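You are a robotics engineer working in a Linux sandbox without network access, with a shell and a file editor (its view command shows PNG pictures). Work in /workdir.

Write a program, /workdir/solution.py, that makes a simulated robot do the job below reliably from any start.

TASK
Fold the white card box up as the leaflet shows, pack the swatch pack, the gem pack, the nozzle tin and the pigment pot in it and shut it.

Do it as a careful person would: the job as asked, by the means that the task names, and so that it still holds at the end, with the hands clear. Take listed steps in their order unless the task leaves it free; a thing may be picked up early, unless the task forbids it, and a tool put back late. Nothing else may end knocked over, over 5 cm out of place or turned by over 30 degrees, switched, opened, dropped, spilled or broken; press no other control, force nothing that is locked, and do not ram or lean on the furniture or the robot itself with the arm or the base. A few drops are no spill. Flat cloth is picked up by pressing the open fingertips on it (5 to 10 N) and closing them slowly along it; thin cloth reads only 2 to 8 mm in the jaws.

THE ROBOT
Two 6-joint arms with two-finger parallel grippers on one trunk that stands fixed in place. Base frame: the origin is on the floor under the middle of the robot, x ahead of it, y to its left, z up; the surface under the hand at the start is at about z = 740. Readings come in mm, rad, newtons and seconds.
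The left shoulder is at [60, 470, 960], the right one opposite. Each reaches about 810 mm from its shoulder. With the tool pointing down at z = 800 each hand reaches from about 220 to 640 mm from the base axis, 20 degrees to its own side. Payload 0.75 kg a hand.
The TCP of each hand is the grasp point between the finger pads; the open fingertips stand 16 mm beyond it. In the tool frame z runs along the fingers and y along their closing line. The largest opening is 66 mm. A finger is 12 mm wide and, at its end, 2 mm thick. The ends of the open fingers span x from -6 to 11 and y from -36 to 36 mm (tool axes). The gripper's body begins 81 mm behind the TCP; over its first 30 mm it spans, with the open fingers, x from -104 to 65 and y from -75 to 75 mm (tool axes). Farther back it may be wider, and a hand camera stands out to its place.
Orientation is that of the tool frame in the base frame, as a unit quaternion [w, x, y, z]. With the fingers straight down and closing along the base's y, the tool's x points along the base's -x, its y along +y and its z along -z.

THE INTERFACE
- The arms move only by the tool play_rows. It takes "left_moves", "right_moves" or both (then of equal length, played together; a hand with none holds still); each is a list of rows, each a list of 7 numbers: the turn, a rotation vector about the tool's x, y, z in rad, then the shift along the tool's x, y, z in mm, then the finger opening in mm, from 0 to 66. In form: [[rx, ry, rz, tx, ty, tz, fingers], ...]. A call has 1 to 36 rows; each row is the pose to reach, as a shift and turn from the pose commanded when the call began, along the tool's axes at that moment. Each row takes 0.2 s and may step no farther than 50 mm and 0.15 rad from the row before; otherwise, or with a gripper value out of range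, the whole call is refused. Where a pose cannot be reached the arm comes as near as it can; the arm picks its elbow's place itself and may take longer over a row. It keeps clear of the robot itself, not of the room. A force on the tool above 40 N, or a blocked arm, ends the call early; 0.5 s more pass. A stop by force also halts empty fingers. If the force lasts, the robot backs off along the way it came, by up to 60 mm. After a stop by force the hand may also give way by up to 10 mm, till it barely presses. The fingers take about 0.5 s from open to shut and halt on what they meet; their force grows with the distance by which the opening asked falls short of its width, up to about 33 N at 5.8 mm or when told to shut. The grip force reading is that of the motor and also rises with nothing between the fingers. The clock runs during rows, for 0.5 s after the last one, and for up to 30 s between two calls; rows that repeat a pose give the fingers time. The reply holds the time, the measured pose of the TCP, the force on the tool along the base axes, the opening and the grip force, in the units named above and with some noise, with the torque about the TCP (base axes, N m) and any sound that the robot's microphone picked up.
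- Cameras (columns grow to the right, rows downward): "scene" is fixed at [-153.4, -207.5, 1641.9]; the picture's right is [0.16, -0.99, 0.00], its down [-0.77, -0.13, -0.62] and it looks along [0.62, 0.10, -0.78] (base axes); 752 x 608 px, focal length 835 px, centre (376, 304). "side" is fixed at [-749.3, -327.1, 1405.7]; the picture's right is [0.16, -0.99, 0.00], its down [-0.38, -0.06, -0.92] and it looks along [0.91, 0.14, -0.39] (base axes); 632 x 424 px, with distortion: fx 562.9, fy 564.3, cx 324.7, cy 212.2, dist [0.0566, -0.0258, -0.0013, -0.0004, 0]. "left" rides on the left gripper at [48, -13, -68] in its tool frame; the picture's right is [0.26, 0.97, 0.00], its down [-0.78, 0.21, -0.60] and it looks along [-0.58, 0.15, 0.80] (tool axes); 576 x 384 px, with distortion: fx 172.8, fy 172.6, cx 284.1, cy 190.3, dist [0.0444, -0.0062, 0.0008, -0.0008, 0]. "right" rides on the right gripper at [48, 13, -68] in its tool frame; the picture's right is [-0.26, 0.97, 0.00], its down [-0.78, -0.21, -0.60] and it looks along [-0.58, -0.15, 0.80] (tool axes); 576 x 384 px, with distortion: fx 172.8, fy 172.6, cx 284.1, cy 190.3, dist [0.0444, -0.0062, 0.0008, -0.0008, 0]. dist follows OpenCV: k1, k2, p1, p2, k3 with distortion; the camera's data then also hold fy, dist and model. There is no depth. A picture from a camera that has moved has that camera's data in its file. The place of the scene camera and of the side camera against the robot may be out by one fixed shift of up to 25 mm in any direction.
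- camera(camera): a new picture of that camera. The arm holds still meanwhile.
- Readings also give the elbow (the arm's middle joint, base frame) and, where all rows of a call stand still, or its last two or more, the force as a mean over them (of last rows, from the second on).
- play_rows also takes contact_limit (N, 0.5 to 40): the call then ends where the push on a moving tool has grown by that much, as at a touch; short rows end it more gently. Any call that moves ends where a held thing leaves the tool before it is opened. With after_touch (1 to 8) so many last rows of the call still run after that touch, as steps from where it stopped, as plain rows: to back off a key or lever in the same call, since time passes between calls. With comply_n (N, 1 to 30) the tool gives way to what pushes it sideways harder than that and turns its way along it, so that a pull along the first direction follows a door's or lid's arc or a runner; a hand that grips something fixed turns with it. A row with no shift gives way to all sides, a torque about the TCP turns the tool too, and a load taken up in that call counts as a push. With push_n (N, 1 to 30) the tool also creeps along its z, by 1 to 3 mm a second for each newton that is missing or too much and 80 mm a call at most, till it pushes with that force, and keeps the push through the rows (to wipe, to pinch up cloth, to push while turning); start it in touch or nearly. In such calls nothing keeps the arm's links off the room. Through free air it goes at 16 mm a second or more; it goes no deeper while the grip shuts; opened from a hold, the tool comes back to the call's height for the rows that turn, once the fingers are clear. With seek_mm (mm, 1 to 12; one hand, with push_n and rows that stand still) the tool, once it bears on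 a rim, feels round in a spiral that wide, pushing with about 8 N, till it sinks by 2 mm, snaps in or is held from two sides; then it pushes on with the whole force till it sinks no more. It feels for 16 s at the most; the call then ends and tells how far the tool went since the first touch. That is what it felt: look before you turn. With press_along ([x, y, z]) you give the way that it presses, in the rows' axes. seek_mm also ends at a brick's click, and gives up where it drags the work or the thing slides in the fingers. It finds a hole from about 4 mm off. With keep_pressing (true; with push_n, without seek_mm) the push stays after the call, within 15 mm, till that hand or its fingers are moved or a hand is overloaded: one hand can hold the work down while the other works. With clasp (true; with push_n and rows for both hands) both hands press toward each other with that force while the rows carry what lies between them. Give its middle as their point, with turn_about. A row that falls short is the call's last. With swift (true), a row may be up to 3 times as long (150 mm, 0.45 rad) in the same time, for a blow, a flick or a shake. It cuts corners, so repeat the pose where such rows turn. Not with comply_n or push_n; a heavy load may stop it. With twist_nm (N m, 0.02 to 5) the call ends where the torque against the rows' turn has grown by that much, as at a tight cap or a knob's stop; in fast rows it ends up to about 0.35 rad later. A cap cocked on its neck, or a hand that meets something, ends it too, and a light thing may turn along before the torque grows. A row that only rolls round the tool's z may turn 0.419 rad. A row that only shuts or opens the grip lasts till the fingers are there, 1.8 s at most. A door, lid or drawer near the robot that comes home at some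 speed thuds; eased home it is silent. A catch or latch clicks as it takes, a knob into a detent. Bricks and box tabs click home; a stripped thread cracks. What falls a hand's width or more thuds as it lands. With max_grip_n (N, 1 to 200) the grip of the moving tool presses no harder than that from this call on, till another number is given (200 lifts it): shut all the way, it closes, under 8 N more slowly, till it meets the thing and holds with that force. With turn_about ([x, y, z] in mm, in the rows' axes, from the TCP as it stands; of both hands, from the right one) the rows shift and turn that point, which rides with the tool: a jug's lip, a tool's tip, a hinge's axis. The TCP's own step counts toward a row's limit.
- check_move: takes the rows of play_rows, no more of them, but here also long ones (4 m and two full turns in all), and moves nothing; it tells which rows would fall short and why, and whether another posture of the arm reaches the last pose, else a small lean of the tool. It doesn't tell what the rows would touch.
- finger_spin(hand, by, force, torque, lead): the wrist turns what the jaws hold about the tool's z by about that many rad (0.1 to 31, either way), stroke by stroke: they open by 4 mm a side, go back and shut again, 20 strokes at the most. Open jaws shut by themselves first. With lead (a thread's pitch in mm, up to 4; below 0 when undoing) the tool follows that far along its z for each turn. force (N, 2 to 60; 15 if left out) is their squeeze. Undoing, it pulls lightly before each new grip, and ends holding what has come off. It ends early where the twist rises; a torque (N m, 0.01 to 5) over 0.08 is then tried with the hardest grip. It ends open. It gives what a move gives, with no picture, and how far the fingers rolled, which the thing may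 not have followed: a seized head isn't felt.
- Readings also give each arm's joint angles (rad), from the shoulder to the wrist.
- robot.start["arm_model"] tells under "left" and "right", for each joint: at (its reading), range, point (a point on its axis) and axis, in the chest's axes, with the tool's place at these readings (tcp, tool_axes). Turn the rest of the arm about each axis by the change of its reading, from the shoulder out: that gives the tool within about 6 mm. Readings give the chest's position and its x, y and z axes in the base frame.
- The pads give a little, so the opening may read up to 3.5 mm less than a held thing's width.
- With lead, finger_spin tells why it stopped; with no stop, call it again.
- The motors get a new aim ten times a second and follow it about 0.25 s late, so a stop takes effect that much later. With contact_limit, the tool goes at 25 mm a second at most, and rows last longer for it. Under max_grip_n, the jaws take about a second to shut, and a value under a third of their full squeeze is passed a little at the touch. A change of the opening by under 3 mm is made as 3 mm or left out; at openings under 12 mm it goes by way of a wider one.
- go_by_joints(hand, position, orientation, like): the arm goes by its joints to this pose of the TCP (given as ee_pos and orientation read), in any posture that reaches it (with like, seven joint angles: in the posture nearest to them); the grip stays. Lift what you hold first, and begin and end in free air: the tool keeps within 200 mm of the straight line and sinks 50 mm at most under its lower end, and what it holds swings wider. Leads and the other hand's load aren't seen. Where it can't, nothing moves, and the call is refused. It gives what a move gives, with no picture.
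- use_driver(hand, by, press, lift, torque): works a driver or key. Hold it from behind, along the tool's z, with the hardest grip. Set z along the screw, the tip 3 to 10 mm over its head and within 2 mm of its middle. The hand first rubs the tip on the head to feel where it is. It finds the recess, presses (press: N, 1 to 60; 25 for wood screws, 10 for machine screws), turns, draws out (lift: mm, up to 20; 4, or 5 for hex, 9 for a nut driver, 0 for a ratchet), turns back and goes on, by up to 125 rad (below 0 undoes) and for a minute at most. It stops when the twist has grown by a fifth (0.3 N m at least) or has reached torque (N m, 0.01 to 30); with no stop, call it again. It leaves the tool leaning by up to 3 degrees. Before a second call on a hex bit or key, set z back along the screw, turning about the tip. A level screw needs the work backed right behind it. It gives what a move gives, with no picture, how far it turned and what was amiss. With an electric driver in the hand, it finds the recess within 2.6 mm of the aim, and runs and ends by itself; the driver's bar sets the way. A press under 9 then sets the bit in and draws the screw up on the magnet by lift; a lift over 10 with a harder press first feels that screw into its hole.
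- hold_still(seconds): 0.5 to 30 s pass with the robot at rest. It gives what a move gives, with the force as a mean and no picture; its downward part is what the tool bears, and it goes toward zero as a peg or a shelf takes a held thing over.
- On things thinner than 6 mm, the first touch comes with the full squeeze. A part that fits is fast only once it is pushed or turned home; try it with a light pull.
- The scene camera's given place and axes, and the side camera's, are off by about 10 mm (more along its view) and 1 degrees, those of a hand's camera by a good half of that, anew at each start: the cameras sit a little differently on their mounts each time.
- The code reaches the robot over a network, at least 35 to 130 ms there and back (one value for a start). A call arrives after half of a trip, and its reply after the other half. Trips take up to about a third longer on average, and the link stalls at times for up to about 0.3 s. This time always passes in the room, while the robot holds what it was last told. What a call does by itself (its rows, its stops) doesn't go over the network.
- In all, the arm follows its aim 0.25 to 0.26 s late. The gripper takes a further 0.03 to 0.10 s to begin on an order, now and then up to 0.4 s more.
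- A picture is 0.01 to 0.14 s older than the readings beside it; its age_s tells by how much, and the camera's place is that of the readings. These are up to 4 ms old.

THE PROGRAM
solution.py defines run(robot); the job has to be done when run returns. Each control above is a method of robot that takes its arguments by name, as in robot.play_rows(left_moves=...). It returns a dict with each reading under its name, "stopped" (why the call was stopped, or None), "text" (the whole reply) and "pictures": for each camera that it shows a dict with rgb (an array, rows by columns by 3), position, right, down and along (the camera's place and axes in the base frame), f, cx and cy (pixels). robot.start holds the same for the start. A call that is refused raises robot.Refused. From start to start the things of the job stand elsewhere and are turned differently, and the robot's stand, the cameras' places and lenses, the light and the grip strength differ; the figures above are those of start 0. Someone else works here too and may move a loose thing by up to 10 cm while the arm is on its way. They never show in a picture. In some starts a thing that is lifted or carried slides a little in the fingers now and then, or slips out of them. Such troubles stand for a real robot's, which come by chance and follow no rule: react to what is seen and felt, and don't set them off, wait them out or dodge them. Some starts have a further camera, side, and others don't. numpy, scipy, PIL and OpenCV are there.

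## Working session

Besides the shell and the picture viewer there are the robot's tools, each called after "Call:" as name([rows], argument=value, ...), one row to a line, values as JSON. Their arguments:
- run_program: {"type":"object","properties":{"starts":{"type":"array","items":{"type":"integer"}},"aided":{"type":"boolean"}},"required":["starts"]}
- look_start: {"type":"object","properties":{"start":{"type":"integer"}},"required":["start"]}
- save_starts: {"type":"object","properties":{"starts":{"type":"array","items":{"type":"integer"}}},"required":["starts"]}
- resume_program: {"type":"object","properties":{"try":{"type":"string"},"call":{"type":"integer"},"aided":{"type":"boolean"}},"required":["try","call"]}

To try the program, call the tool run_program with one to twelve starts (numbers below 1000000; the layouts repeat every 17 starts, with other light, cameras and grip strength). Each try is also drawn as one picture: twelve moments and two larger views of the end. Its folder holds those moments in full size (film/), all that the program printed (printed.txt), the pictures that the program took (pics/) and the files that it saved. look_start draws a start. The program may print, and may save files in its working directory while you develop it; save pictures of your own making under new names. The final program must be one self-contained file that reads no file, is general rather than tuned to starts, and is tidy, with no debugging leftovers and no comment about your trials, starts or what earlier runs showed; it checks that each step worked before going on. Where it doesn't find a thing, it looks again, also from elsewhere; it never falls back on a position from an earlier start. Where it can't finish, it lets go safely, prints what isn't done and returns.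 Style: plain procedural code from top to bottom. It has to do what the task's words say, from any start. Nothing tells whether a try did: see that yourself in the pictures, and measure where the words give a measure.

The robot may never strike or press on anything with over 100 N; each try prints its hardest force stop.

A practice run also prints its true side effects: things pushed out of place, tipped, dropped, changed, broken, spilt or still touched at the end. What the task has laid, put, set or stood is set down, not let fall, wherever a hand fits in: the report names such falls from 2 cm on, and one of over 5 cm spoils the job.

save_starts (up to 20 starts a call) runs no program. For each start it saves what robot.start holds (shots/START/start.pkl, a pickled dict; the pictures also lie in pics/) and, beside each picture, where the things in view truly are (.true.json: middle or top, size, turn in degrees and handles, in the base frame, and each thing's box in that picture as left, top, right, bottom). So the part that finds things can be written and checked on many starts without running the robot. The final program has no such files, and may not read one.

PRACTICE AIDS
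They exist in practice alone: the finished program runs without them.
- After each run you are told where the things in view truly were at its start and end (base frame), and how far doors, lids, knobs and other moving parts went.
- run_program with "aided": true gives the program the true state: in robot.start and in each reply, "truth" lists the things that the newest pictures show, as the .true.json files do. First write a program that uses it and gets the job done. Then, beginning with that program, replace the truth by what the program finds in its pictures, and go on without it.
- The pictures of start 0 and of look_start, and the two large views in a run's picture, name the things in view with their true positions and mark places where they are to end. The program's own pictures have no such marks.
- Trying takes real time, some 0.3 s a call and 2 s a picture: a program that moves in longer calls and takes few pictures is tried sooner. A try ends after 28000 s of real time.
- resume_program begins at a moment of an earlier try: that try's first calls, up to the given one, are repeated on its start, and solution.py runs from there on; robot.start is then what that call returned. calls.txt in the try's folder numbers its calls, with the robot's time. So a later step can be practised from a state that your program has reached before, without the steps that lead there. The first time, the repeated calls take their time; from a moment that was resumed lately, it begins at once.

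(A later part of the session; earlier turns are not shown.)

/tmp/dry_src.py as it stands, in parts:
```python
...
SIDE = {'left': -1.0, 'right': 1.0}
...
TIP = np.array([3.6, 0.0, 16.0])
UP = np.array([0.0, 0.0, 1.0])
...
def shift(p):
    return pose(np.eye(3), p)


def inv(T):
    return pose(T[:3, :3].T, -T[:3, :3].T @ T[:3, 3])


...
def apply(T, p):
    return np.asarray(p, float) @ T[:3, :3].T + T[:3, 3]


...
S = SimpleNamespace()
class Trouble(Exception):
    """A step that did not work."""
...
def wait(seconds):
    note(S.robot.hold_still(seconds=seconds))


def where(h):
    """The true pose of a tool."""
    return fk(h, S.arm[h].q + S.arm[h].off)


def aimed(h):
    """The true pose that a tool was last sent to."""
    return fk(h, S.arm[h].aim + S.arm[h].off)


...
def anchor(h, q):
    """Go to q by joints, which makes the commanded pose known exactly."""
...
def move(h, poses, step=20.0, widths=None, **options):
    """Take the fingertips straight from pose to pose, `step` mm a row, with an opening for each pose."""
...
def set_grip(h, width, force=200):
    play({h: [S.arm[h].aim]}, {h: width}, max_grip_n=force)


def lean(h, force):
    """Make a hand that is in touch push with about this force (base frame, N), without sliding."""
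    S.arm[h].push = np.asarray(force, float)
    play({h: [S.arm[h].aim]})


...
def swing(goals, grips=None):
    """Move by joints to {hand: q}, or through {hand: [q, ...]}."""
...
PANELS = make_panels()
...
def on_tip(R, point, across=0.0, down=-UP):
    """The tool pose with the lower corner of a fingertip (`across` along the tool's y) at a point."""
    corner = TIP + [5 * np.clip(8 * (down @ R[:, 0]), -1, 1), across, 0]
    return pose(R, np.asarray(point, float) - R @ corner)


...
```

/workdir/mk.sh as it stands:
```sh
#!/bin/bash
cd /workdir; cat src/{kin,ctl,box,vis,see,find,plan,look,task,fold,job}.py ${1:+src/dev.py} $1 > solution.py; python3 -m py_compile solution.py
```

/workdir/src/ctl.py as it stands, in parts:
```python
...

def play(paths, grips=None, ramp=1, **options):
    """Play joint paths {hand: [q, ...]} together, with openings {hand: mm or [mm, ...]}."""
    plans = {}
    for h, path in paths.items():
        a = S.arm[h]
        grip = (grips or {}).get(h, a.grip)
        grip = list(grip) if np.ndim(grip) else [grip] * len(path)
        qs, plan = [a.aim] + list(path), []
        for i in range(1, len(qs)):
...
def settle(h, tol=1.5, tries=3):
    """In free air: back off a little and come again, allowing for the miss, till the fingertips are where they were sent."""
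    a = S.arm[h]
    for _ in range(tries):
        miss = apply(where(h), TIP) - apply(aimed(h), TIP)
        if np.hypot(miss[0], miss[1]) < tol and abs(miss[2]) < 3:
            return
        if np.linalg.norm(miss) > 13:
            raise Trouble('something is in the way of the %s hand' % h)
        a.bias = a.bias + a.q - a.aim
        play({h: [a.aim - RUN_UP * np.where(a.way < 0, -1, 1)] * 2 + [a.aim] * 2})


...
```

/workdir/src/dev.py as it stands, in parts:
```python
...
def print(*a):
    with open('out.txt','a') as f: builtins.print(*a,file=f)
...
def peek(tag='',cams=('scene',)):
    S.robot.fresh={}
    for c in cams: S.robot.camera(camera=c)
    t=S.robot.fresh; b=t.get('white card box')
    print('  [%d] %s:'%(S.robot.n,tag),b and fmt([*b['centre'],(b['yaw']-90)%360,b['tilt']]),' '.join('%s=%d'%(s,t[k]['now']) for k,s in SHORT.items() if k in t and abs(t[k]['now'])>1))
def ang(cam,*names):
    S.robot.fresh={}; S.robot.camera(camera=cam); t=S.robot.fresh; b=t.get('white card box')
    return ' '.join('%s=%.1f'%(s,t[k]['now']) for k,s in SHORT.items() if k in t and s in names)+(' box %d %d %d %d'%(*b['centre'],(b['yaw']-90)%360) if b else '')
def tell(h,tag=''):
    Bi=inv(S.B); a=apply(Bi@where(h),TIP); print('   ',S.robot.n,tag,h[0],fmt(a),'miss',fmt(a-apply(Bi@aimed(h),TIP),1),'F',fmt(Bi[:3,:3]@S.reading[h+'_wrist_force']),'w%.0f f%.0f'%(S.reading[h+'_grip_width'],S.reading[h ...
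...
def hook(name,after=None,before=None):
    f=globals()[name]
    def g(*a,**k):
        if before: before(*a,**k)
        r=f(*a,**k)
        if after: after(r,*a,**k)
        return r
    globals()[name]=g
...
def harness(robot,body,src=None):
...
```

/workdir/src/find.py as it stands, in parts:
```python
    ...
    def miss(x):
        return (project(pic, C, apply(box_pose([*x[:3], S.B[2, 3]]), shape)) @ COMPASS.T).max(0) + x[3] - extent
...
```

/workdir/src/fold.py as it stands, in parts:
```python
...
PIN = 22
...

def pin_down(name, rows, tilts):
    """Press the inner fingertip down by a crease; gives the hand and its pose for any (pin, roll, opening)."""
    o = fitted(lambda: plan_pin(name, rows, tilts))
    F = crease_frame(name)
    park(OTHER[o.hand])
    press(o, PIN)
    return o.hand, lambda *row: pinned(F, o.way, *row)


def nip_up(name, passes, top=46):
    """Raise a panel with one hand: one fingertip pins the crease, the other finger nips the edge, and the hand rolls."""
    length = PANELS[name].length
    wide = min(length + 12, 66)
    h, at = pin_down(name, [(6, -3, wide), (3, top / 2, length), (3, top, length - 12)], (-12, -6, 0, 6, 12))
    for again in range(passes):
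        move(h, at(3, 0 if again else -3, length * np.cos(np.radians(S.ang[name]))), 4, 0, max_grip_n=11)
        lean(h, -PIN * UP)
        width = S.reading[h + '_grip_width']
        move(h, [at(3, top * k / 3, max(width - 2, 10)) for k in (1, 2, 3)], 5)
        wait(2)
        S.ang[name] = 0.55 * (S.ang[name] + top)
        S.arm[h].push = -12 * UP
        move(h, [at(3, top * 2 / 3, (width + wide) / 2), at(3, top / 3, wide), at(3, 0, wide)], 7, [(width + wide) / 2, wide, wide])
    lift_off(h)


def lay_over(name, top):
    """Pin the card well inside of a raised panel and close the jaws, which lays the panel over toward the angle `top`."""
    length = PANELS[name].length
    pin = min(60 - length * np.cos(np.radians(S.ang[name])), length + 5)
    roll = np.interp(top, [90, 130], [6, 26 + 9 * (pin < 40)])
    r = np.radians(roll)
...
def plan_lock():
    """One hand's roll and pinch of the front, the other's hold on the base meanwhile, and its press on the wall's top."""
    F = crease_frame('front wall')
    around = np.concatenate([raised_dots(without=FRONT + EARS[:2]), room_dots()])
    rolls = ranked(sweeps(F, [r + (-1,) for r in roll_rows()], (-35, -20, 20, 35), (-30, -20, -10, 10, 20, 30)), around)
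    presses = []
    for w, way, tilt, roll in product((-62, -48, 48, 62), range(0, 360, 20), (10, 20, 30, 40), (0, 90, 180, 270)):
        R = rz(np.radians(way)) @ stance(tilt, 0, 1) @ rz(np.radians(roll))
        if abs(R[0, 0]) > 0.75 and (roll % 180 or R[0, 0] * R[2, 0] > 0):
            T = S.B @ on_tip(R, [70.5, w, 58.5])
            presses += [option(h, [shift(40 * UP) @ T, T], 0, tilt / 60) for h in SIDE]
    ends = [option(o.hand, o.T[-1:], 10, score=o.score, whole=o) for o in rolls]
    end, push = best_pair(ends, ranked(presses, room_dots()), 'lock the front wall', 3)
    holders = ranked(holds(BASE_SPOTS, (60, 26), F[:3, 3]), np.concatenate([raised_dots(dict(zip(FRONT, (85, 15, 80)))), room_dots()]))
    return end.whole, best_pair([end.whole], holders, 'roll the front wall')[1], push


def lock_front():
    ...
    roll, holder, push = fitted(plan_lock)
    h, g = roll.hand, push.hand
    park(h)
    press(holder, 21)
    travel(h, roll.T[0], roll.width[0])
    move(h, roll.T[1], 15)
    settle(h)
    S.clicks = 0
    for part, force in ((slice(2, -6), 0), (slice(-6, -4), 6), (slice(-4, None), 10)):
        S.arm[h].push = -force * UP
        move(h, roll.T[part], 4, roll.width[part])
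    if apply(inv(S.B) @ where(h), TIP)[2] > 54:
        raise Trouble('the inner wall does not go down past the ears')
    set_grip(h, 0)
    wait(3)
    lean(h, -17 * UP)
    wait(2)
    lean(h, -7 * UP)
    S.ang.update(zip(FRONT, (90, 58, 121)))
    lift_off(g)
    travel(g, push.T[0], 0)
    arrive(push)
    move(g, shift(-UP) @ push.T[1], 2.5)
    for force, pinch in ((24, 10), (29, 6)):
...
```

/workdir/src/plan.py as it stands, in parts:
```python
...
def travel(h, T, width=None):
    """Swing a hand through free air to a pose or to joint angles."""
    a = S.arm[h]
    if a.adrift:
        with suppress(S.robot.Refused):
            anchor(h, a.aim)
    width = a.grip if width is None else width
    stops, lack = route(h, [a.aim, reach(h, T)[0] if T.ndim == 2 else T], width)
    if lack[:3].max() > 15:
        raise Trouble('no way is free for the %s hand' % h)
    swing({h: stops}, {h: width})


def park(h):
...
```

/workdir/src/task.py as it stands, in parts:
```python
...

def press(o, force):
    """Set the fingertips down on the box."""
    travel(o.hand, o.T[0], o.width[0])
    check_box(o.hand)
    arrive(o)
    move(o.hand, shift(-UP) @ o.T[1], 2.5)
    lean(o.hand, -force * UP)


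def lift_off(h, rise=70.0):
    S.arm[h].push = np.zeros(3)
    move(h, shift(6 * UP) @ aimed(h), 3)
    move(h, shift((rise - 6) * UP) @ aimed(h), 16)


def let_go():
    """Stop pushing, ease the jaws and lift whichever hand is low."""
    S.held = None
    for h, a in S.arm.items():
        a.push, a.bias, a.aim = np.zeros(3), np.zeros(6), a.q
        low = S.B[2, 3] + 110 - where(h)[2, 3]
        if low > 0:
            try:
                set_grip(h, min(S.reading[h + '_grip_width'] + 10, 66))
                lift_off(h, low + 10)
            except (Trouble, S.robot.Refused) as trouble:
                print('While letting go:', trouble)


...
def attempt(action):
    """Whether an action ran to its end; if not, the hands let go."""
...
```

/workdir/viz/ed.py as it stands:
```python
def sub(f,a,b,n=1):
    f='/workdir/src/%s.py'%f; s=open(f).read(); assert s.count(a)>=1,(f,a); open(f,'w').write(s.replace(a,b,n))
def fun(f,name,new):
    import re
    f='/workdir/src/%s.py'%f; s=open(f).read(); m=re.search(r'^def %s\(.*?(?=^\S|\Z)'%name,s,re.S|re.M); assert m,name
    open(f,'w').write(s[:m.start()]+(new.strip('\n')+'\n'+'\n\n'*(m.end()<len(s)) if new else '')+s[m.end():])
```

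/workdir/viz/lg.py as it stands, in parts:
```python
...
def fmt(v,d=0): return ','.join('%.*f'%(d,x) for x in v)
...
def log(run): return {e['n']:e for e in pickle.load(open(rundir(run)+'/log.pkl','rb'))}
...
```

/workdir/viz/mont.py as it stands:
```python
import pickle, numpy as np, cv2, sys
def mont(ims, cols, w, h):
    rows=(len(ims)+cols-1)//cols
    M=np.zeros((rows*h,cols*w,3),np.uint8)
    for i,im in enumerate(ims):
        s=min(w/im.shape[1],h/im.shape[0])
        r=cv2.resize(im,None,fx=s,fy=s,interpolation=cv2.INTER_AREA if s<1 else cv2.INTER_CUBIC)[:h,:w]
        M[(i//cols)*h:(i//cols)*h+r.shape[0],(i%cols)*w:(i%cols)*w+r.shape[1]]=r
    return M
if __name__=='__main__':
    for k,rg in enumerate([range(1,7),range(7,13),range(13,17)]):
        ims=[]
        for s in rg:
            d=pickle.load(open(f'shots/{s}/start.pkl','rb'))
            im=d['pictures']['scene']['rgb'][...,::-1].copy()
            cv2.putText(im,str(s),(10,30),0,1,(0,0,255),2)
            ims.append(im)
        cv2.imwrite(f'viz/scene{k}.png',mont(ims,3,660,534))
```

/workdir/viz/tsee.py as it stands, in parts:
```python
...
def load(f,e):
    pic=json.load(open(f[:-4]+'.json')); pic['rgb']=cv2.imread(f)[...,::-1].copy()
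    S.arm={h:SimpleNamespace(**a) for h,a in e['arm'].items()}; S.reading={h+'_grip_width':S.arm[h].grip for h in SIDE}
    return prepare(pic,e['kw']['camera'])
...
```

```bash
cd /workdir && cat > /tmp/e2.py <<'EOF'
exec(open('/workdir/viz/ed.py').read())
sub('fold',"def pin_down(name, rows, tilts):","def pin_down(name, rows, tilts, force=PIN):")
sub('fold',"    press(o, PIN)\n    return o.hand, lambda","    press(o, force)\n    return o.hand, lambda")
fun('fold','nip_up','''
def nip_up(name, passes, top=46):
    """Raise a panel with one hand: one fingertip pins the crease, the other finger nips the edge, and the hand rolls."""
    length, flat = PANELS[name].length, S.ang[name] < 12
    wide = min(length + 12, 66)
    h, at = pin_down(name, [(6, -3, wide), (3, top / 2, length), (3, top, length - 12)], (-12, -6, 0, 6, 12), 1 if flat else PIN)
    if flat:
        move(h, at(8, -3, length + 5), 2, length + 5, max_grip_n=200)
        lean(h, -PIN * UP)
    for again in range(passes):
        move(h, at(3, 0 if again else -3, length * np.cos(np.radians(S.ang[name]))), 4, 0, max_grip_n=11)
        lean(h, -PIN * UP)
        if flat and not again:
            move(h, at(3, 1, length), 0.5)
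        width = S.reading[h + '_grip_width']
        move(h, [at(3, top * k / 3, max(width - 2, 10)) for k in (1, 2, 3)], 5)
        wait(2)
        S.ang[name] = 0.55 * (S.ang[name] + top)
        S.arm[h].push = -12 * UP
        move(h, [at(3, top * 2 / 3, (width + wide) / 2), at(3, top / 3, wide), at(3, 0, wide)], 7, [(width + wide) / 2, wide, wide])
    lift_off(h)
''')
# silent reset of the commanded pose
sub('plan',"""    a = S.arm[h]
    if a.adrift:
        with suppress(S.robot.Refused):
            anchor(h, a.aim)
    width""","""    a = S.arm[h]
    resync(h)
    width""")
sub('plan',"    swing({h: stops}, {h: width})\n","    swing({h: stops}, {h: width})\n    resync(h)\n")
sub('ctl',"def play(paths,",'''def miss(h):
    """How far the fingertips are from where they were sent."""
    return apply(where(h), TIP) - apply(aimed(h), TIP)


def resync(h):
    """In free air: anchor a hand whose commanded pose has been reset."""
    if S.arm[h].adrift or np.linalg.norm(miss(h)) > 12:
        with suppress(S.robot.Refused):
            anchor(h, S.arm[h].aim)


def play(paths,''')
sub('ctl',"""        miss = apply(where(h), TIP) - apply(aimed(h), TIP)
        if np.hypot(miss[0], miss[1]) < tol and abs(miss[2]) < 3:
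            return
        if np.linalg.norm(miss) > 13:""","""        off = miss(h)
        if np.hypot(off[0], off[1]) < tol and abs(off[2]) < 3:
            return
        if np.linalg.norm(off) > 13:""")
sub('task',"a.push, a.bias, a.aim = np.zeros(3), np.zeros(6), a.q\n","a.push, a.bias, a.aim, a.cmd, a.adrift = np.zeros(3), np.zeros(6), a.q, a.cmd, True\n")
EOF
python3 /tmp/e2.py; grep -n "miss" src/*.py | grep -v "^src/dev"; python3 viz/lg.py 061_start14 479 524 | cut -c1-220
```

```text
src/ctl.py:77:def miss(h):
src/ctl.py:84:    if S.arm[h].adrift or np.linalg.norm(miss(h)) > 12:
src/ctl.py:163:    """In free air: back off a little and come again, allowing for the miss, till the fingertips are where they were sent."""
src/ctl.py:166:        off = miss(h)
src/find.py:101:    def miss(x):
src/find.py:103:    fits = [solve(miss, x, x, [100, 100, 0.5, 3], 1.0, 6) for x in [np.r_[start[:2], a, 0] for a in (0, 0.8, 1.6, 2.4)]]
src/see.py:37:def misses(pic, C, F, e):
src/see.py:62:    def miss(y):
src/see.py:64:        return np.concatenate([misses(pic, C, F, e) for (pic, C), e in zip(views, seen)])
src/see.py:67:        x, H, r = solve(miss, x, x0, [8, 8, 0.06] + [4.0] * len(free), max(reach / 5, 0.6), 2)
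src/see.py:91:        x, H, r = solve(lambda y: misses(pic, C0 @ dpose(y), F, e), x, np.zeros(6), [0.08] * 3 + [25] * 3, max(reach / 6, 0.4))
src/see.py:115:    def miss(y):
src/see.py:123:        x, _, r = solve(miss, x, x0, W * (0.125 / scale) ** 2, scale, 2)
src/task.py:274:    play({h: [joints_for(h, shift((miss - where(h)[:3, 3] + aimed(h)[:3, 3]) * [1, 1, 0]) @ aimed(h))] for h, miss in start.items()}, ramp=3)
src/vis.py:62:def solve(miss, x, x0, sd, scale, rounds=3):
src/vis.py:63:    """Robust least squares of the misses with a prior; gives x, its information and the misses."""
src/vis.py:66:        r = miss(x)
src/vis.py:67:        J = np.stack([(miss(x + d) - r) / 1e-4 for d in 1e-4 * np.eye(len(x))], 1)
src/vis.py:71:    return x, H, miss(x)
479 camera right
480 swing<travel<press<loc |l 342,152,330 miss 0.7,1.1,-0.8 F -1,-2,0 w65.9/66 f0 |r -30,43,74 miss 0.2,-1.0,0.5 F -6,4,1 w25.9/26 f0 
481 camera right
482 move<arrive<press<lock |r -32,42,11 miss -1.7,-1.8,-0.8 F -1,1,2 w25.9/26 f0 
483 settle<arrive<press<lo |r -30,43,11 miss -0.3,-0.4,-0.4 F 1,-0,2 w25.9/26 f0 
484 move<press<lock_front |r -31,43,4 miss -0.8,-0.3,0.9 F -3,1,5 w25.9/26 f0 
485 lean<press<lock_front |r -31,43,4 miss -1.0,-0.8,1.0 F -5,2,20 w25.9/26 f0 
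486 swing<travel<lock_fron |l 146,-30,130 miss -0.8,-0.4,2.2 F 1,5,1 w55.7/56 f0 
487 move<lock_front<attemp |l 145,-29,75 miss -1.9,1.0,1.9 F 0,-1,2 w55.7/56 f0 
488 settle<lock_front<atte |l 147,-30,72 miss 0.4,0.3,-0.9 F -0,-1,1 w55.7/56 f0 
489 move<lock_front<attemp |l 64,-34,60 miss 0.6,-3.6,1.9 F 3,6,3 w52.8/53 f0 
490 move<lock_front<attemp |l 63,-33,52 miss -4.4,-2.9,5.4 F 1,3,8 w39.7/38 f7 
491 move<lock_front<attemp |l 69,-30,28 miss -3.4,0.3,11.7 F 2,6,20 w19.5/14 f25 
492 set_grip<lock_front<at |l 74,-30,24 miss 1.1,0.2,7.7 F 5,8,21 w9.6/0 f26 
493 wait<lock_front<attemp |l 74,-30,23 miss 1.8,-0.2,7.0 F 3,7,20 w8.3/0 f21 
494 lean<lock_front<attemp 
495 wait<lock_front<attemp 
496 lean<lock_front<attemp 
497 move<lift_off<lock_fro |r -30,43,10 miss -0.1,-0.5,0.8 F 4,-2,-3 w25.9/26 f0 
498 move<lift_off<lock_fro |r -28,42,74 miss 1.9,-1.7,1.6 F -0,-0,-3 w25.9/26 f0 
499 swing<travel<lock_fron |r 69,63,96 miss -1.3,0.5,-2.2 F -1,0,1 w0.0/0 f25 
500 move<arrive<lock_front |r 70,63,64 miss -0.5,1.0,-2.4 F 0,0,2 w0.0/0 f26 
501 move<lock_front<attemp |r 70,63,58 miss -0.2,0.8,0.4 F -3,1,5 w0.0/0 f26 
502 lean<lock_front<attemp |r 70,62,58 miss -0.8,-0.0,0.1 F -6,-0,25 w0.0/0 f26 
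503 set_grip<lock_front<at 
504 wait<lock_front<attemp |r 69,61,56 miss -1.9,-0.8,-1.8 F -10,1,24 w0.0/0 f26 
505 lean<lock_front<attemp |l 74,-31,23 miss 1.2,-0.5,6.6 F 3,4,-1 w8.3/0 f21 |r 65,62,43 miss -5.5,0.1,-14.1 F -1,-1,5 w0.0/0 f26 
506 set_grip<lock_front<at 
507 wait<lock_front<attemp 
508 move<lift_off<lock_fro |r 82,57,108 miss 11.8,-4.8,44.3 F -1,-1,-3 w0.0/0 f26 
509 move<lift_off<lock_fro |r 80,58,178 miss 9.4,-4.2,50.0 F -0,-1,-3 w0.0/0 f26 
510 lean<lock_front<attemp |l 74,-31,23 miss 1.4,-0.5,6.5 F -4,-5,2 w8.3/0 f22 |r 80,58,178 miss 9.6,-4.3,50.8 F -0,-0,-2 w0.0/0 f26 
511 set_grip<lock_front<at |l 73,-30,23 miss 0.6,-0.2,6.6 F -1,-0,-0 w30.4/30 f0 |r 80,58,179 miss 9.9,-4.0,51.5 F -1,0,-3 w0.0/0 f26 
512 move<lift_off<lock_fro |l 69,-37,48 miss -3.3,-6.9,25.6 F -0,1,-3 w30.1/30 f1 |r 81,58,180 miss 10.2,-4.1,52.7 F 0,-0,-2 w0.0/0 f26 
513 move<lift_off<lock_fro |l 71,-34,112 miss -1.5,-4.3,25.9 F -1,-0,-3 w30.1/30 f2 |r 81,58,181 miss 10.6,-4.0,53.6 F 1,-1,-2 w0.0/0 f26 
514 swing<travel<park<look |l 70,-35,116 miss -0.7,-0.6,3.3 F -0,-1,-2 w30.1/30 f1 |r -402,45,344 miss -6.1,3.0,13.9 F -0,-1,2 w0.0/0 f26 
515 swing<travel<look |l 9,25,297 miss -0.0,6.6,26.6 F -7,-7,3 w65.9/66 f0 |r -404,44,343 miss -7.7,2.3,13.6 F 2,-1,2 w0.0/0 f26 
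516 camera left
517 swing<travel<park<look |l 340,156,341 miss -0.7,4.9,10.4 F -1,-3,2 w65.9/66 f0 |r -404,44,343 miss -7.9,2.5,13.1 F 1,-0,0 w0.0/0 f26 
518 swing<travel<look |l 341,157,340 miss 0.1,5.8,9.5 F -1,-3,1 w65.9/66 f0 |r -105,51,307 miss -5.6,1.1,36.0 F -5,3,-2 w65.9/66 f0 
519 camera right
520 swing<travel<press<loc |l 325,170,340 miss 0.4,6.6,9.3 F -1,-2,0 w65.9/66 f0 |r -16,37,115 miss 14.0,-7.2,41.3 F -4,2,0 w25.9/26 f0 
521 camera right
522 move<arrive<press<lock |r -14,35,53 miss 16.1,-8.9,41.1 F 1,-1,2 w25.9/26 f0 
523 set_grip<let_go<attemp |r -8,32,66 miss 5.5,-2.9,12.9 F 2,-0,-2 w35.8/36 f0 
524 move<lift_off<let_go<a |r 0,27,105 miss 14.2,-8.2,45.7 F 0,-0,-2 w35.8/36 f0 
```

```bash
cd /workdir && python3 - <<'EOF'
exec(open('/workdir/viz/lg.py').read().split("if __name__")[0])
import collections
L=log('061_start14')
base=set(L[500]['r'])
for n in range(503,510): print(n,{k:v for k,v in L[n]['r'].items() if k not in base or k=='stopped'})
C=collections.Counter()
for d in glob.glob('/workdir/runs/06*/log.pkl'):
    for e in pickle.load(open(d,'rb')):
        for k in e['r']:
            if k not in base: C[k]+=1
print(C)
EOF
sed -n 503,509p runs/061_start14/calls.txt | cut -c1-400
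```

```text
503 {'stopped': None, 'left_mean force': [-2.86, 1.79, 16.76], 'right_mean force': [-1.41, -5.17, 24.65], "left joints allow a turn about the tool's z of": [3.491, -2.443]}
504 {'stopped': None, 'left_mean force': [-4.79, 3.93, 15.56], 'right_mean force': [-1.8, -5.92, 25.16]}
505 {'stopped': None}
506 {'stopped': None, 'left_mean force': [-3.75, 2.98, -0.17], 'right_mean force': [-0.19, -0.79, 7.26], "left joints allow a turn about the tool's z of": [3.491, -2.443]}
507 {'stopped': None, 'left_mean force': [-3.3, 3.02, -0.41], 'right_mean force': [-0.22, -1.1, 7.56]}
508 {'stopped': None}
509 {'stopped': None}
Counter({"left joints allow a turn about the tool's z of": 3042, 'taken': 1236, 'left_mean force': 602, 'right_mean force': 602, 'heard': 6, 'stopped in row 8 (left hand)': 3, 'stopped in row 13 (right hand)': 2, 'stopped in row 1 (left hand)': 2, 'stopped in row 10 (left hand)': 2, 'stopped in row 4 (left hand)': 1, 'stopped in row 7 (left hand)': 1, 'stopped in row 6 (left hand)': 1})
503 1027.5 s play_rows
504 1030.1 s hold_still
505 1031.6 s play_rows
506 1032.4 s play_rows
507 1035.0 s hold_still
508 1036.5 s play_rows
509 1038.1 s play_rows
```

```bash
cd /workdir && python3 - <<'EOF'
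exec(open('/workdir/viz/ed.py').read())
s=open('/workdir/src/task.py').read()
if 'a.q, a.cmd, True' in s:
    sub('task',"a.push, a.bias, a.aim, a.cmd, a.adrift = np.zeros(3), np.zeros(6), a.q, a.cmd, True\n","a.push, a.bias, a.aim, a.adrift = np.zeros(3), np.zeros(6), a.q, True\n")
EOF
grep -n "adrift" src/*.py | cut -c1-170; grep -n "ROLL = \|, 41, gap\|flat = " src/fold.py | cut -c1-170
python3 - <<'EOF'
exec(open('/workdir/viz/lg.py').read().split("if __name__")[0])
for d in sorted(glob.glob('/workdir/runs/06[01]*/log.pkl')):
    run=d.split('/')[-2]; L=log(run)
    ns=[n for n in sorted(L) if L[n]['by'][-2:]==['move','play'] and L[n]['by'][-3]=='lock_front']
    out=''
    for n in ns:
        e=L[n]; at(e); Bi=inv(S.B)
        h=[h for h in SIDE if S.arm[h].grip in (53,38,14,52.999)] 
        for h in SIDE:
            if round(S.arm[h].grip) in (53,38,14):
                p=apply(Bi@where(h),TIP); out+=' [%d %s w%d %s m%s%s]'%(n,h[0],S.arm[h].grip,fmt(p[[0,2]]),fmt((p-apply(Bi@aimed(h),TIP))[[0,2]]),' STOP' if e['r']['stopped'] else '')
    print(run,out)
EOF
```

```text
src/ctl.py:26:                                   push=np.zeros(3), grip=66.0, mount=MOUNT[h], adrift=True)
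src/ctl.py:74:    a.cmd, a.aim, a.way, a.adrift = T, q, np.zeros(6), False
src/ctl.py:84:    if S.arm[h].adrift or np.linalg.norm(miss(h)) > 12:
src/ctl.py:115:                a.cmd, a.adrift = fk(h, a.q), True
src/ctl.py:121:                S.arm[h].aim, S.arm[h].push, S.arm[h].adrift = S.arm[h].q, np.zeros(3), True
src/task.py:29:        a.push, a.bias, a.aim, a.adrift = np.zeros(3), np.zeros(6), a.q, True
11:ROLL = {21: (-11, 99, 55, 66), 45: (-26, 88, 50, 59), 68: (-34, 73, 37, 53), 88: (-33, 59, 26, 46), 100: (-28, 49, 15, 38),
43:    length, flat = PANELS[name].length, S.ang[name] < 12
179:    spots = [on_inner_wall((a, top, inner), 41, gap) for a, gap in ((now, 24), (now, 3), ((2 * now + 86) / 3, 0), ((now + 2 * 86) / 3, 0))]
060_start12 
060_start14  [476 l w14 71,59 m-2,43 STOP] [501 l w14 71,59 m-1,43 STOP] [528 l w14 69,60 m-4,44 STOP] [552 l w14 67,61 m-6,45 STOP]
060_start16  [360 l w14 57,58 m-15,42] [386 l w14 56,57 m-16,41] [410 l w14 61,49 m-12,32]
060_start3 
060_start5 
060_start9 
061_start1  [434 l w53 63,63 m-1,5] [435 l w38 64,47 m-3,1] [436 l w14 64,38 m-8,21]
061_start12  [507 l w53 63,62 m-0,4] [508 l w38 60,60 m-7,13] [509 l w14 57,61 m-15,44] [531 l w53 64,60 m0,2] [532 l w38 63,55 m-4,8] [533 l w14 60,52 m-13,35 STOP] [554 l w53 63,59 m-0,0] [555 l w38 65,50 m-2,3] [556 l w14 70,21 m-3,4]
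061_start14  [463 l w53 65,60 m2,2] [464 l w38 60,57 m-7,11] [465 l w14 59,58 m-14,41 STOP] [489 l w53 64,60 m1,2] [490 l w38 63,52 m-4,5] [491 l w14 69,28 m-3,12]
061_start3  [433 l w53 64,57 m1,-2] [434 l w38 64,46 m-3,-0] [435 l w14 64,33 m-9,17]
061_start5  [381 l w53 63,62 m-0,4] [382 l w38 63,53 m-4,7] [383 l w14 62,46 m-11,29]
061_start9  [425 l w53 64,63 m1,5] [426 l w38 66,53 m-1,7] [427 l w14 67,35 m-6,18]
```

```bash
cd /workdir && cat > /tmp/e3.py <<'EOF'
exec(open('/workdir/viz/ed.py').read())
sub('fold',"""    for part, force in ((slice(2, -6), 0), (slice(-6, -4), 6), (slice(-4, None), 10)):
        S.arm[h].push = -force * UP
        move(h, roll.T[part], 4, roll.width[part])
    if apply(inv(S.B) @ where(h), TIP)[2] > 54:
        raise Trouble('the inner wall does not go down past the ears')
    set_grip(h, 0)
    wait(3)
""","""    for part, force, below in ((slice(2, -6), 0, 75), (slice(-6, -4), 6, 59), (slice(-4, -2), 10, 56.5), (slice(-2, None), 10, 54)):
        S.arm[h].push = -force * UP
        move(h, roll.T[part], 4, roll.width[part])
        if apply(inv(S.B) @ where(h), TIP)[2] > below:
            raise Trouble('the inner wall does not go down past the ears')
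    set_grip(h, 0)
    wait(3)
    push.T = shift(max(apply(inv(S.B) @ where(h), TIP)[0] - 73, 0) * S.B[:3, 0]) @ push.T
""")
sub('fold',"on_tip(R, [70.5, w, 58.5])","on_tip(R, [72, w, 58.5])")
EOF
python3 /tmp/e3.py
for r in "061_start1 736 782" ; do python3 viz/lg.py $r | cut -c1-210; done
```

```text
736 wait<mark<steps<harnes |l 323,175,326 miss -3.4,1.3,-3.6 F -1,-3,1 w48.4/48 f0 |r -102,46,292 miss 0.1,0.5,3.2 F -6,3,-3 w66.0/66 f0 
737 swing<travel<park<shut |r -412,6,326 miss 0.1,-0.2,-3.1 F 2,-3,1 w66.0/66 f0 
738 swing<travel<press<shu |l 73,2,109 miss -1.2,2.4,2.3 F 3,5,1 w0.0/0 f20 |r -414,6,325 miss -1.4,0.2,-3.9 F 3,-3,1 w66.0/66 f0 
739 camera left
740 move<arrive<press<shut |l 74,3,63 miss -0.4,3.4,-1.2 F 0,1,1 w0.0/0 f20 
741 settle<arrive<press<sh |l 74,-2,66 miss 0.5,-2.1,1.4 F -0,-1,2 w0.0/0 f20 
742 settle<arrive<press<sh |l 74,-1,66 miss 0.2,-0.6,1.9 F -0,-1,2 w0.0/0 f20 
743 move<press<shut_lid |l 73,-0,58 miss -1.1,-0.1,2.1 F 2,-2,6 w0.0/0 f20 
744 lean<press<shut_lid |l 73,-0,57 miss -0.8,-0.0,1.5 F -4,-6,20 w0.0/0 f20 
745 swing<travel<shut_lid |r -299,2,155 miss -2.7,2.4,2.0 F 0,1,2 w0.0/0 f21 
746 move<shut_lid<attempt |r -122,1,135 miss -23.1,0.5,13.3 F -4,3,1 w0.0/0 f21 
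747 move<shut_lid<attempt |r -101,0,125 miss -1.8,0.4,2.9 F -4,2,1 w0.0/0 f22 
748 move<shut_lid<attempt |r -37,-1,90 miss -1.7,-0.7,0.7 F -7,2,2 w0.0/0 f21 
749 move<shut_lid<attempt |l 45,-1,191 miss -1.1,-0.5,1.9 F 4,7,-2 w50.4/49 f0 |r -34,-0,91 miss 1.3,-0.1,2.0 F -4,2,3 w0.0/0 f21 
750 move<shut_lid<attempt |l 52,-1,120 miss -0.3,-0.6,1.2 F -1,-2,4 w50.4/49 f0 |r -33,0,91 miss 2.1,0.2,2.0 F -3,1,2 w0.0/0 f21 
751 move<shut_lid<attempt |l 53,-0,119 miss 0.4,-0.3,-0.1 F -0,-1,2 w50.4/49 f0 |r -93,3,46 miss -0.8,2.8,2.8 F -3,2,2 w50.4/50 f0 
752 move<shut_lid<attempt |r -83,3,45 miss -1.1,2.5,2.0 F -3,3,3 w50.4/50 f0 
753 shut_lid<attempt<shut_ |r -81,4,45 miss 0.8,4.1,2.4 F -3,3,2 w50.4/50 f0 
754 move<shut_lid<attempt |l 45,-1,112 miss -2.6,-0.7,2.4 F -2,-6,0 w41.6/42 f0 |r -80,4,46 miss 1.4,3.8,2.6 F -4,1,2 w50.4/50 f0 
755 shut_lid<attempt<shut_ 
756 move<shut_lid<attempt |l 44,1,104 miss -1.1,0.8,3.0 F 2,0,3 w36.0/36 f0 |r -80,4,46 miss 2.1,3.8,2.9 F -3,2,2 w50.4/50 f0 
757 shut_lid<attempt<shut_ 
758 move<shut_lid<attempt |l 47,1,88 miss -3.5,0.9,5.6 F 2,2,6 w44.4/35 f24 
759 shut_lid<attempt<shut_ 
760 move<shut_lid<attempt |l 50,-1,80 miss -3.2,-0.5,7.2 F 6,4,9 w46.8/30 f29 |r -80,1,46 miss 1.2,1.0,2.8 F -7,1,1 w50.4/50 f0 
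761 shut_lid<attempt<shut_ |l 50,-1,80 miss -3.3,-0.8,7.2 F 7,4,8 w47.2/30 f28 
762 move<shut_lid<attempt |l 55,-6,94 miss -5.3,-5.5,19.2 F 5,6,7 w54.8/36 f28 |r -81,0,45 miss 0.7,0.4,2.2 F -5,1,1 w50.4/50 f0 
763 shut_lid<attempt<shut_ |l 54,-5,95 miss -6.1,-5.5,19.6 F 2,1,5 w54.8/36 f29 |r -82,2,44 miss -0.2,1.6,0.8 F -4,2,1 w50.4/50 f0 
764 move<shut_lid<attempt |l 68,-6,83 miss -0.2,-5.7,7.7 F 7,7,7 w62.8/48 f28 
765 shut_lid<attempt<shut_ 
766 move<shut_lid<attempt |l 84,-8,67 miss 12.5,-7.7,1.8 F 0,0,2 w49.2/48 f3 |r -84,-2,42 miss -2.3,-1.7,-0.8 F -1,-1,-0 w50.4/50 f0 
767 move<shut_lid<attempt |l 83,-10,71 miss 11.6,-10.0,5.4 F 14,5,2 w49.6/48 f4 |r -83,-5,44 miss -1.8,-4.6,0.5 F -9,0,1 w50.4/50 f0 
768 shut_lid<attempt<shut_ |l 82,-11,71 miss 11.3,-10.7,6.3 F 13,7,1 w49.6/48 f4 
769 move<shut_lid<attempt |l 84,-13,64 miss 11.5,-12.7,12.4 F 8,-1,4 w49.6/48 f4 
770 wait<shut_lid<attempt< |l 84,-13,62 miss 11.8,-12.7,10.3 F 8,-2,3 w49.6/48 f5 
771 move<shut_lid<attempt |l 73,-7,63 miss 0.9,-6.9,10.5 F 2,1,2 w48.4/48 f1 |r -94,-1,80 miss 3.9,-1.4,11.6 F 3,-3,-4 w50.4/50 f0 
772 move<lift_off<shut_lid |l 70,-7,72 miss -2.1,-7.4,14.1 F 0,0,-3 w48.4/48 f0 |r -95,-1,80 miss 3.4,-1.2,11.6 F 4,-3,-5 w50.4/50 f0 
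773 move<lift_off<shut_lid |l 72,-4,155 miss 0.0,-4.4,12.9 F 0,-0,-4 w48.0/48 f0 
774 move<lift_off<shut_lid |l 72,-5,156 miss 0.0,-4.6,13.7 F 1,0,-4 w48.0/48 f0 |r -95,-1,86 miss 2.8,-1.1,11.9 F 4,-3,-4 w50.4/50 f0 
775 move<lift_off<shut_lid |l 72,-5,157 miss -0.4,-4.9,14.8 F -0,0,-2 w48.0/48 f0 |r -96,-3,149 miss 2.0,-2.5,11.4 F -0,0,-3 w50.4/50 f0 
776 anchor<travel<park<loo |l 72,-5,157 miss -0.4,-5.2,15.2 F -0,-1,-2 w48.0/48 f0 |r -96,-2,149 miss 2.4,-1.8,11.2 F 1,-1,1 w50.4/50 f0 
777 swing<travel<park<look |l 71,-6,160 miss -0.9,-5.8,17.8 F -1,-2,-2 w48.0/48 f0 |r -411,5,328 miss 1.8,-0.7,-0.6 F 1,-1,-3 w50.4/50 f0 
778 anchor<travel<look<shu |l 71,-5,157 miss -0.7,-5.4,14.6 F 1,1,1 w48.0/48 f0 |r -411,5,329 miss 1.0,-0.8,0.1 F 1,1,-3 w50.4/50 f0 
779 swing<travel<look |l 99,-29,200 miss -1.2,-0.4,0.8 F 3,9,-1 w66.0/66 f0 |r -411,5,330 miss 1.0,-1.0,0.6 F 1,-0,-3 w50.4/50 f0 
780 camera left
781 swing<travel<look |l 122,-54,180 miss -0.2,0.5,1.5 F 1,6,-0 w66.0/66 f0 |r -412,5,331 miss 0.8,-1.2,1.8 F 1,0,-1 w50.4/50 f0 
782 camera left
```

```bash
cd /workdir && cat >> src/dev.py <<'EOF'
def pick(robot,cases):
    def gap(src):
        e=[e for e in pickle.load(open('/workdir/runs/%s/log.pkl'%src[0],'rb')) if e['n']<=src[1] and 'clock' in e['r']][-1]
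        return abs(e['r']['clock']-robot.start['clock'])
    src=min(cases,key=gap); harness(robot,cases[src],src)
EOF
cat > src/expB.py <<'EOF'
def shut_test():
    def after(r,h,*a,**k):
        if S.ang['back wall']==55:
            tell(h,ang(h,'bw','lid','flap','W+','W-','B+','B-','fw')); S.robot.camera(camera='scene')
    hook('move',after)
    attempt(shut_lid); peek('end')
def run(robot): pick(robot,{('061_start1',736):shut_test})
EOF
./mk.sh src/expB.py
```

```text
(no output)
```

Call:
resume_program(try="061_start1", call=736, aided=true)

```text
start 1: the program ran to its end; ended at 1600 s after 65 calls; force stops 0; side effects: none; picture: runs/062_start1/film.png
truly, at the start (base frame, mm): white card box middle [295.0, -124.0, 741.0], turned 122.0 degrees; swatch pack middle [549.0, 33.0, 750.0], turned -81.0 degrees; white card box inside top [294.0, -125.0, 743.0], turned 122.0 degrees; gem pack middle [694.0, 204.0, 750.0], turned -44.0 degrees; nozzle tin middle [624.0, 91.0, 750.0], turned 75.0 degrees; pigment pot middle [484.0, 101.0, 751.0], turned -91.0 degrees; white card box front wall middle [383.0, -69.0, 741.0], turned to -0.0 degrees (shut 90.0, open 0.0); white card box left side middle [356.0, -220.0, 741.0], turned to -0.0 degrees (shut 90.0, open 0.0); white card box wall top middle [408.0, -53.0, 741.0], turned to -0.0 degrees (shut 90.0, open 0.0); white card box left front ear middle [442.0, -165.0, 741.0], turned to -0.0 degrees (shut 90.0, open 0.0); white card box back wall middle [208.0, -179.0, 741.0], turned to -0.0 degrees (shut 90.0, open 0.0); white card box right side middle [235.0, -28.0, 741.0], turned to -0.0 degrees (shut 90.0, open 0.0); white card box inner wall middle [433.0, -38.0, 741.0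], turned to -0.0 degrees (shut 90.0, open 0.0); white card box left back ear middle [269.0, -274.0, 741.0], turned to 0.0 degrees (shut 90.0, open 0.0); white card box right front ear middle [322.0, 26.0, 741.0], turned to -0.0 degrees (shut 90.0, open 0.0); white card box right back ear middle [148.0, -83.0, 741.0], turned to 0.0 degrees (shut 90.0, open 0.0)
truly, at the end (base frame, mm): white card box middle [412.0, 28.0, 741.0], turned 168.0 degrees; swatch pack middle [372.0, 9.0, 753.0], turned -103.0 degrees; white card box inside top [412.0, 26.0, 743.0], turned 168.0 degrees; gem pack middle [435.0, -10.0, 753.0], turned -102.0 degrees; nozzle tin middle [445.0, 52.0, 753.0], turned -4.0 degrees; pigment pot middle [389.0, 69.0, 754.0], turned -100.0 degrees; white card box wall top middle [427.0, 100.0, 795.0], turned to 78.4 degrees (shut 90.0, open 0.0); white card box lid middle [411.0, 23.0, 793.0], turned to 91.6 degrees (shut 90.0, open 0.0); white card box inner wall middle [427.0, 96.0, 770.0], turned to 100.6 degrees (shut 90.0, open 0.0); white card box lid flap middle [426.0, 92.0, 770.0], turned to 88.6 degrees (shut 90.0, open 0.0); white card box back wall middle [396.0, -47.0, 768.0], turned to 89.6 degrees (shut 90.0, open 0.0); white card box front wall middle [428.0, 103.0, 768.0], turned to 89.6 degrees (shut 90.0, open 0.0); white card box left front ear middle [484.0, 88.0, 768.0], turned to 89.6 degrees (shut 90.0, open 0.0); white card box left back ear middle [453.0, -56.0, 768.0], turned to 90.0 degrees (shut 90.0, open 0.0); white card box right back ear middle [341.0, -32.0, 768.0], turned to 89.6 degrees (shut 90.0, open 0.0); white card box right front ear middle [371.0, 112.0, 768.0], turned to 89.6 degrees (shut 90.0, open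 0.0)
truly, parts that move: white card box front wall turns from 90 (shut) to 0 (open) degrees: -0 at the start, -0.1 to 93.3 on the way, 89.6 at the end; white card box left side turns from 90 (shut) to 0 (open) degrees: -0 at the start, -0 to 141.4 on the way, 88.7 at the end; white card box wall top turns from 90 (shut) to 0 (open) degrees: -0 at the start, -0 to 85.1 on the way, 78.4 at the end; white card box left front ear turns from 90 (shut) to 0 (open) degrees: -0 at the start, -13.7 to 159.8 on the way, 89.6 at the end; white card box back wall turns from 90 (shut) to 0 (open) degrees: -0 at the start, -0.1 to 90.5 on the way, 89.6 at the end; white card box right side turns from 90 (shut) to 0 (open) degrees: -0 at the start, -0 to 140.5 on the way, 88.7 at the end; white card box inner wall turns from 90 (shut) to 0 (open) degrees: -0 at the start, -0 to 123.8 on the way, 100.6 at the end; white card box left back ear turns from 90 (shut) to 0 (open) degrees: 0 at the start, -13.7 to 162.5 on the way, 90 at the end
 F-=89 B+=89 B-=90 fw=89 top=78 in=100 bw=89 lid=91 flap=88
```

```bash
cd /workdir && cat runs/062_start1/out.txt | cut -c1-200
```

```text
from ('061_start1', 736) step 8
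  [736] shut_lid 
    749 B+=90.0 B-=90.1 bw=90.5 lid=48.1 W-=91.3 flap=63.1 box 411 26 741 78 l 47,-0,187 miss 1.7,-0.2,-1.3 F 4,8,-2 w50 f0
    755 B+=90.0 B-=90.1 fw=89.6 bw=90.5 lid=58.2 W-=91.3 flap=69.8 box 412 27 741 78 l 52,3,117 miss -1.1,2.7,-1.9 F -1,-1,3 w50 f0
    758 B+=90.0 B-=90.1 fw=89.6 bw=90.5 lid=58.7 W-=91.3 flap=69.8 box 412 27 741 78 r -92,3,47 miss -0.1,3.0,3.8 F -3,2,2 w50 f0
    761 B+=90.0 B-=90.1 fw=89.6 bw=90.5 lid=58.8 W-=91.3 flap=69.8 box 412 27 741 78 r -82,3,45 miss -0.0,3.0,2.1 F -3,2,2 w50 f0
    765 B+=89.3 B-=90.1 fw=89.6 bw=86.2 lid=62.2 W-=91.3 flap=97.9 box 412 27 741 78 l 45,2,110 miss -2.9,2.1,0.8 F -2,-7,0 w42 f0
    769 B+=89.5 B-=90.1 fw=89.6 bw=88.1 lid=61.3 W-=91.3 flap=117.5 box 412 27 741 78 l 43,2,103 miss -2.4,2.3,2.4 F 1,-2,3 w36 f1
    773 B+=89.5 B-=90.1 fw=89.6 bw=88.9 lid=68.6 flap=120.8 box 411 27 741 78 l 47,3,86 miss -3.6,3.1,3.9 F 1,-2,2 w36 f1
    777 B+=89.6 B-=90.1 fw=89.6 bw=89.9 lid=74.9 flap=123.3 box 411 27 741 78 l 51,4,75 miss -2.8,4.1,1.5 F 5,5,4 w29 f2
    781 B+=89.6 B-=90.1 fw=89.6 bw=90.0 lid=75.4 flap=97.7 box 412 26 741 78 l 56,2,76 miss -4.1,1.6,0.9 F -1,-1,-2 w37 f0
    785 B+=89.6 B-=90.1 fw=89.6 bw=89.3 lid=77.0 flap=96.8 box 412 28 741 78 l 66,1,77 miss -2.7,1.1,1.1 F 4,7,2 w49 f1
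    789 B+=89.6 B-=90.1 fw=89.6 bw=89.5 lid=83.5 flap=94.7 box 412 28 741 78 l 69,1,66 miss -2.1,0.8,0.9 F 3,5,2 w49 f0
    793 B+=89.6 B-=90.0 fw=89.6 bw=89.6 lid=90.6 flap=89.6 box 412 28 741 78 l 70,2,52 miss -1.9,1.6,-0.2 F -1,-1,2 w49 f0
  [801] end: 412,28,741,78,0 F+=89 F-=89 B+=89 B-=90 fw=89 top=78 in=100 bw=89 lid=91 flap=88
```

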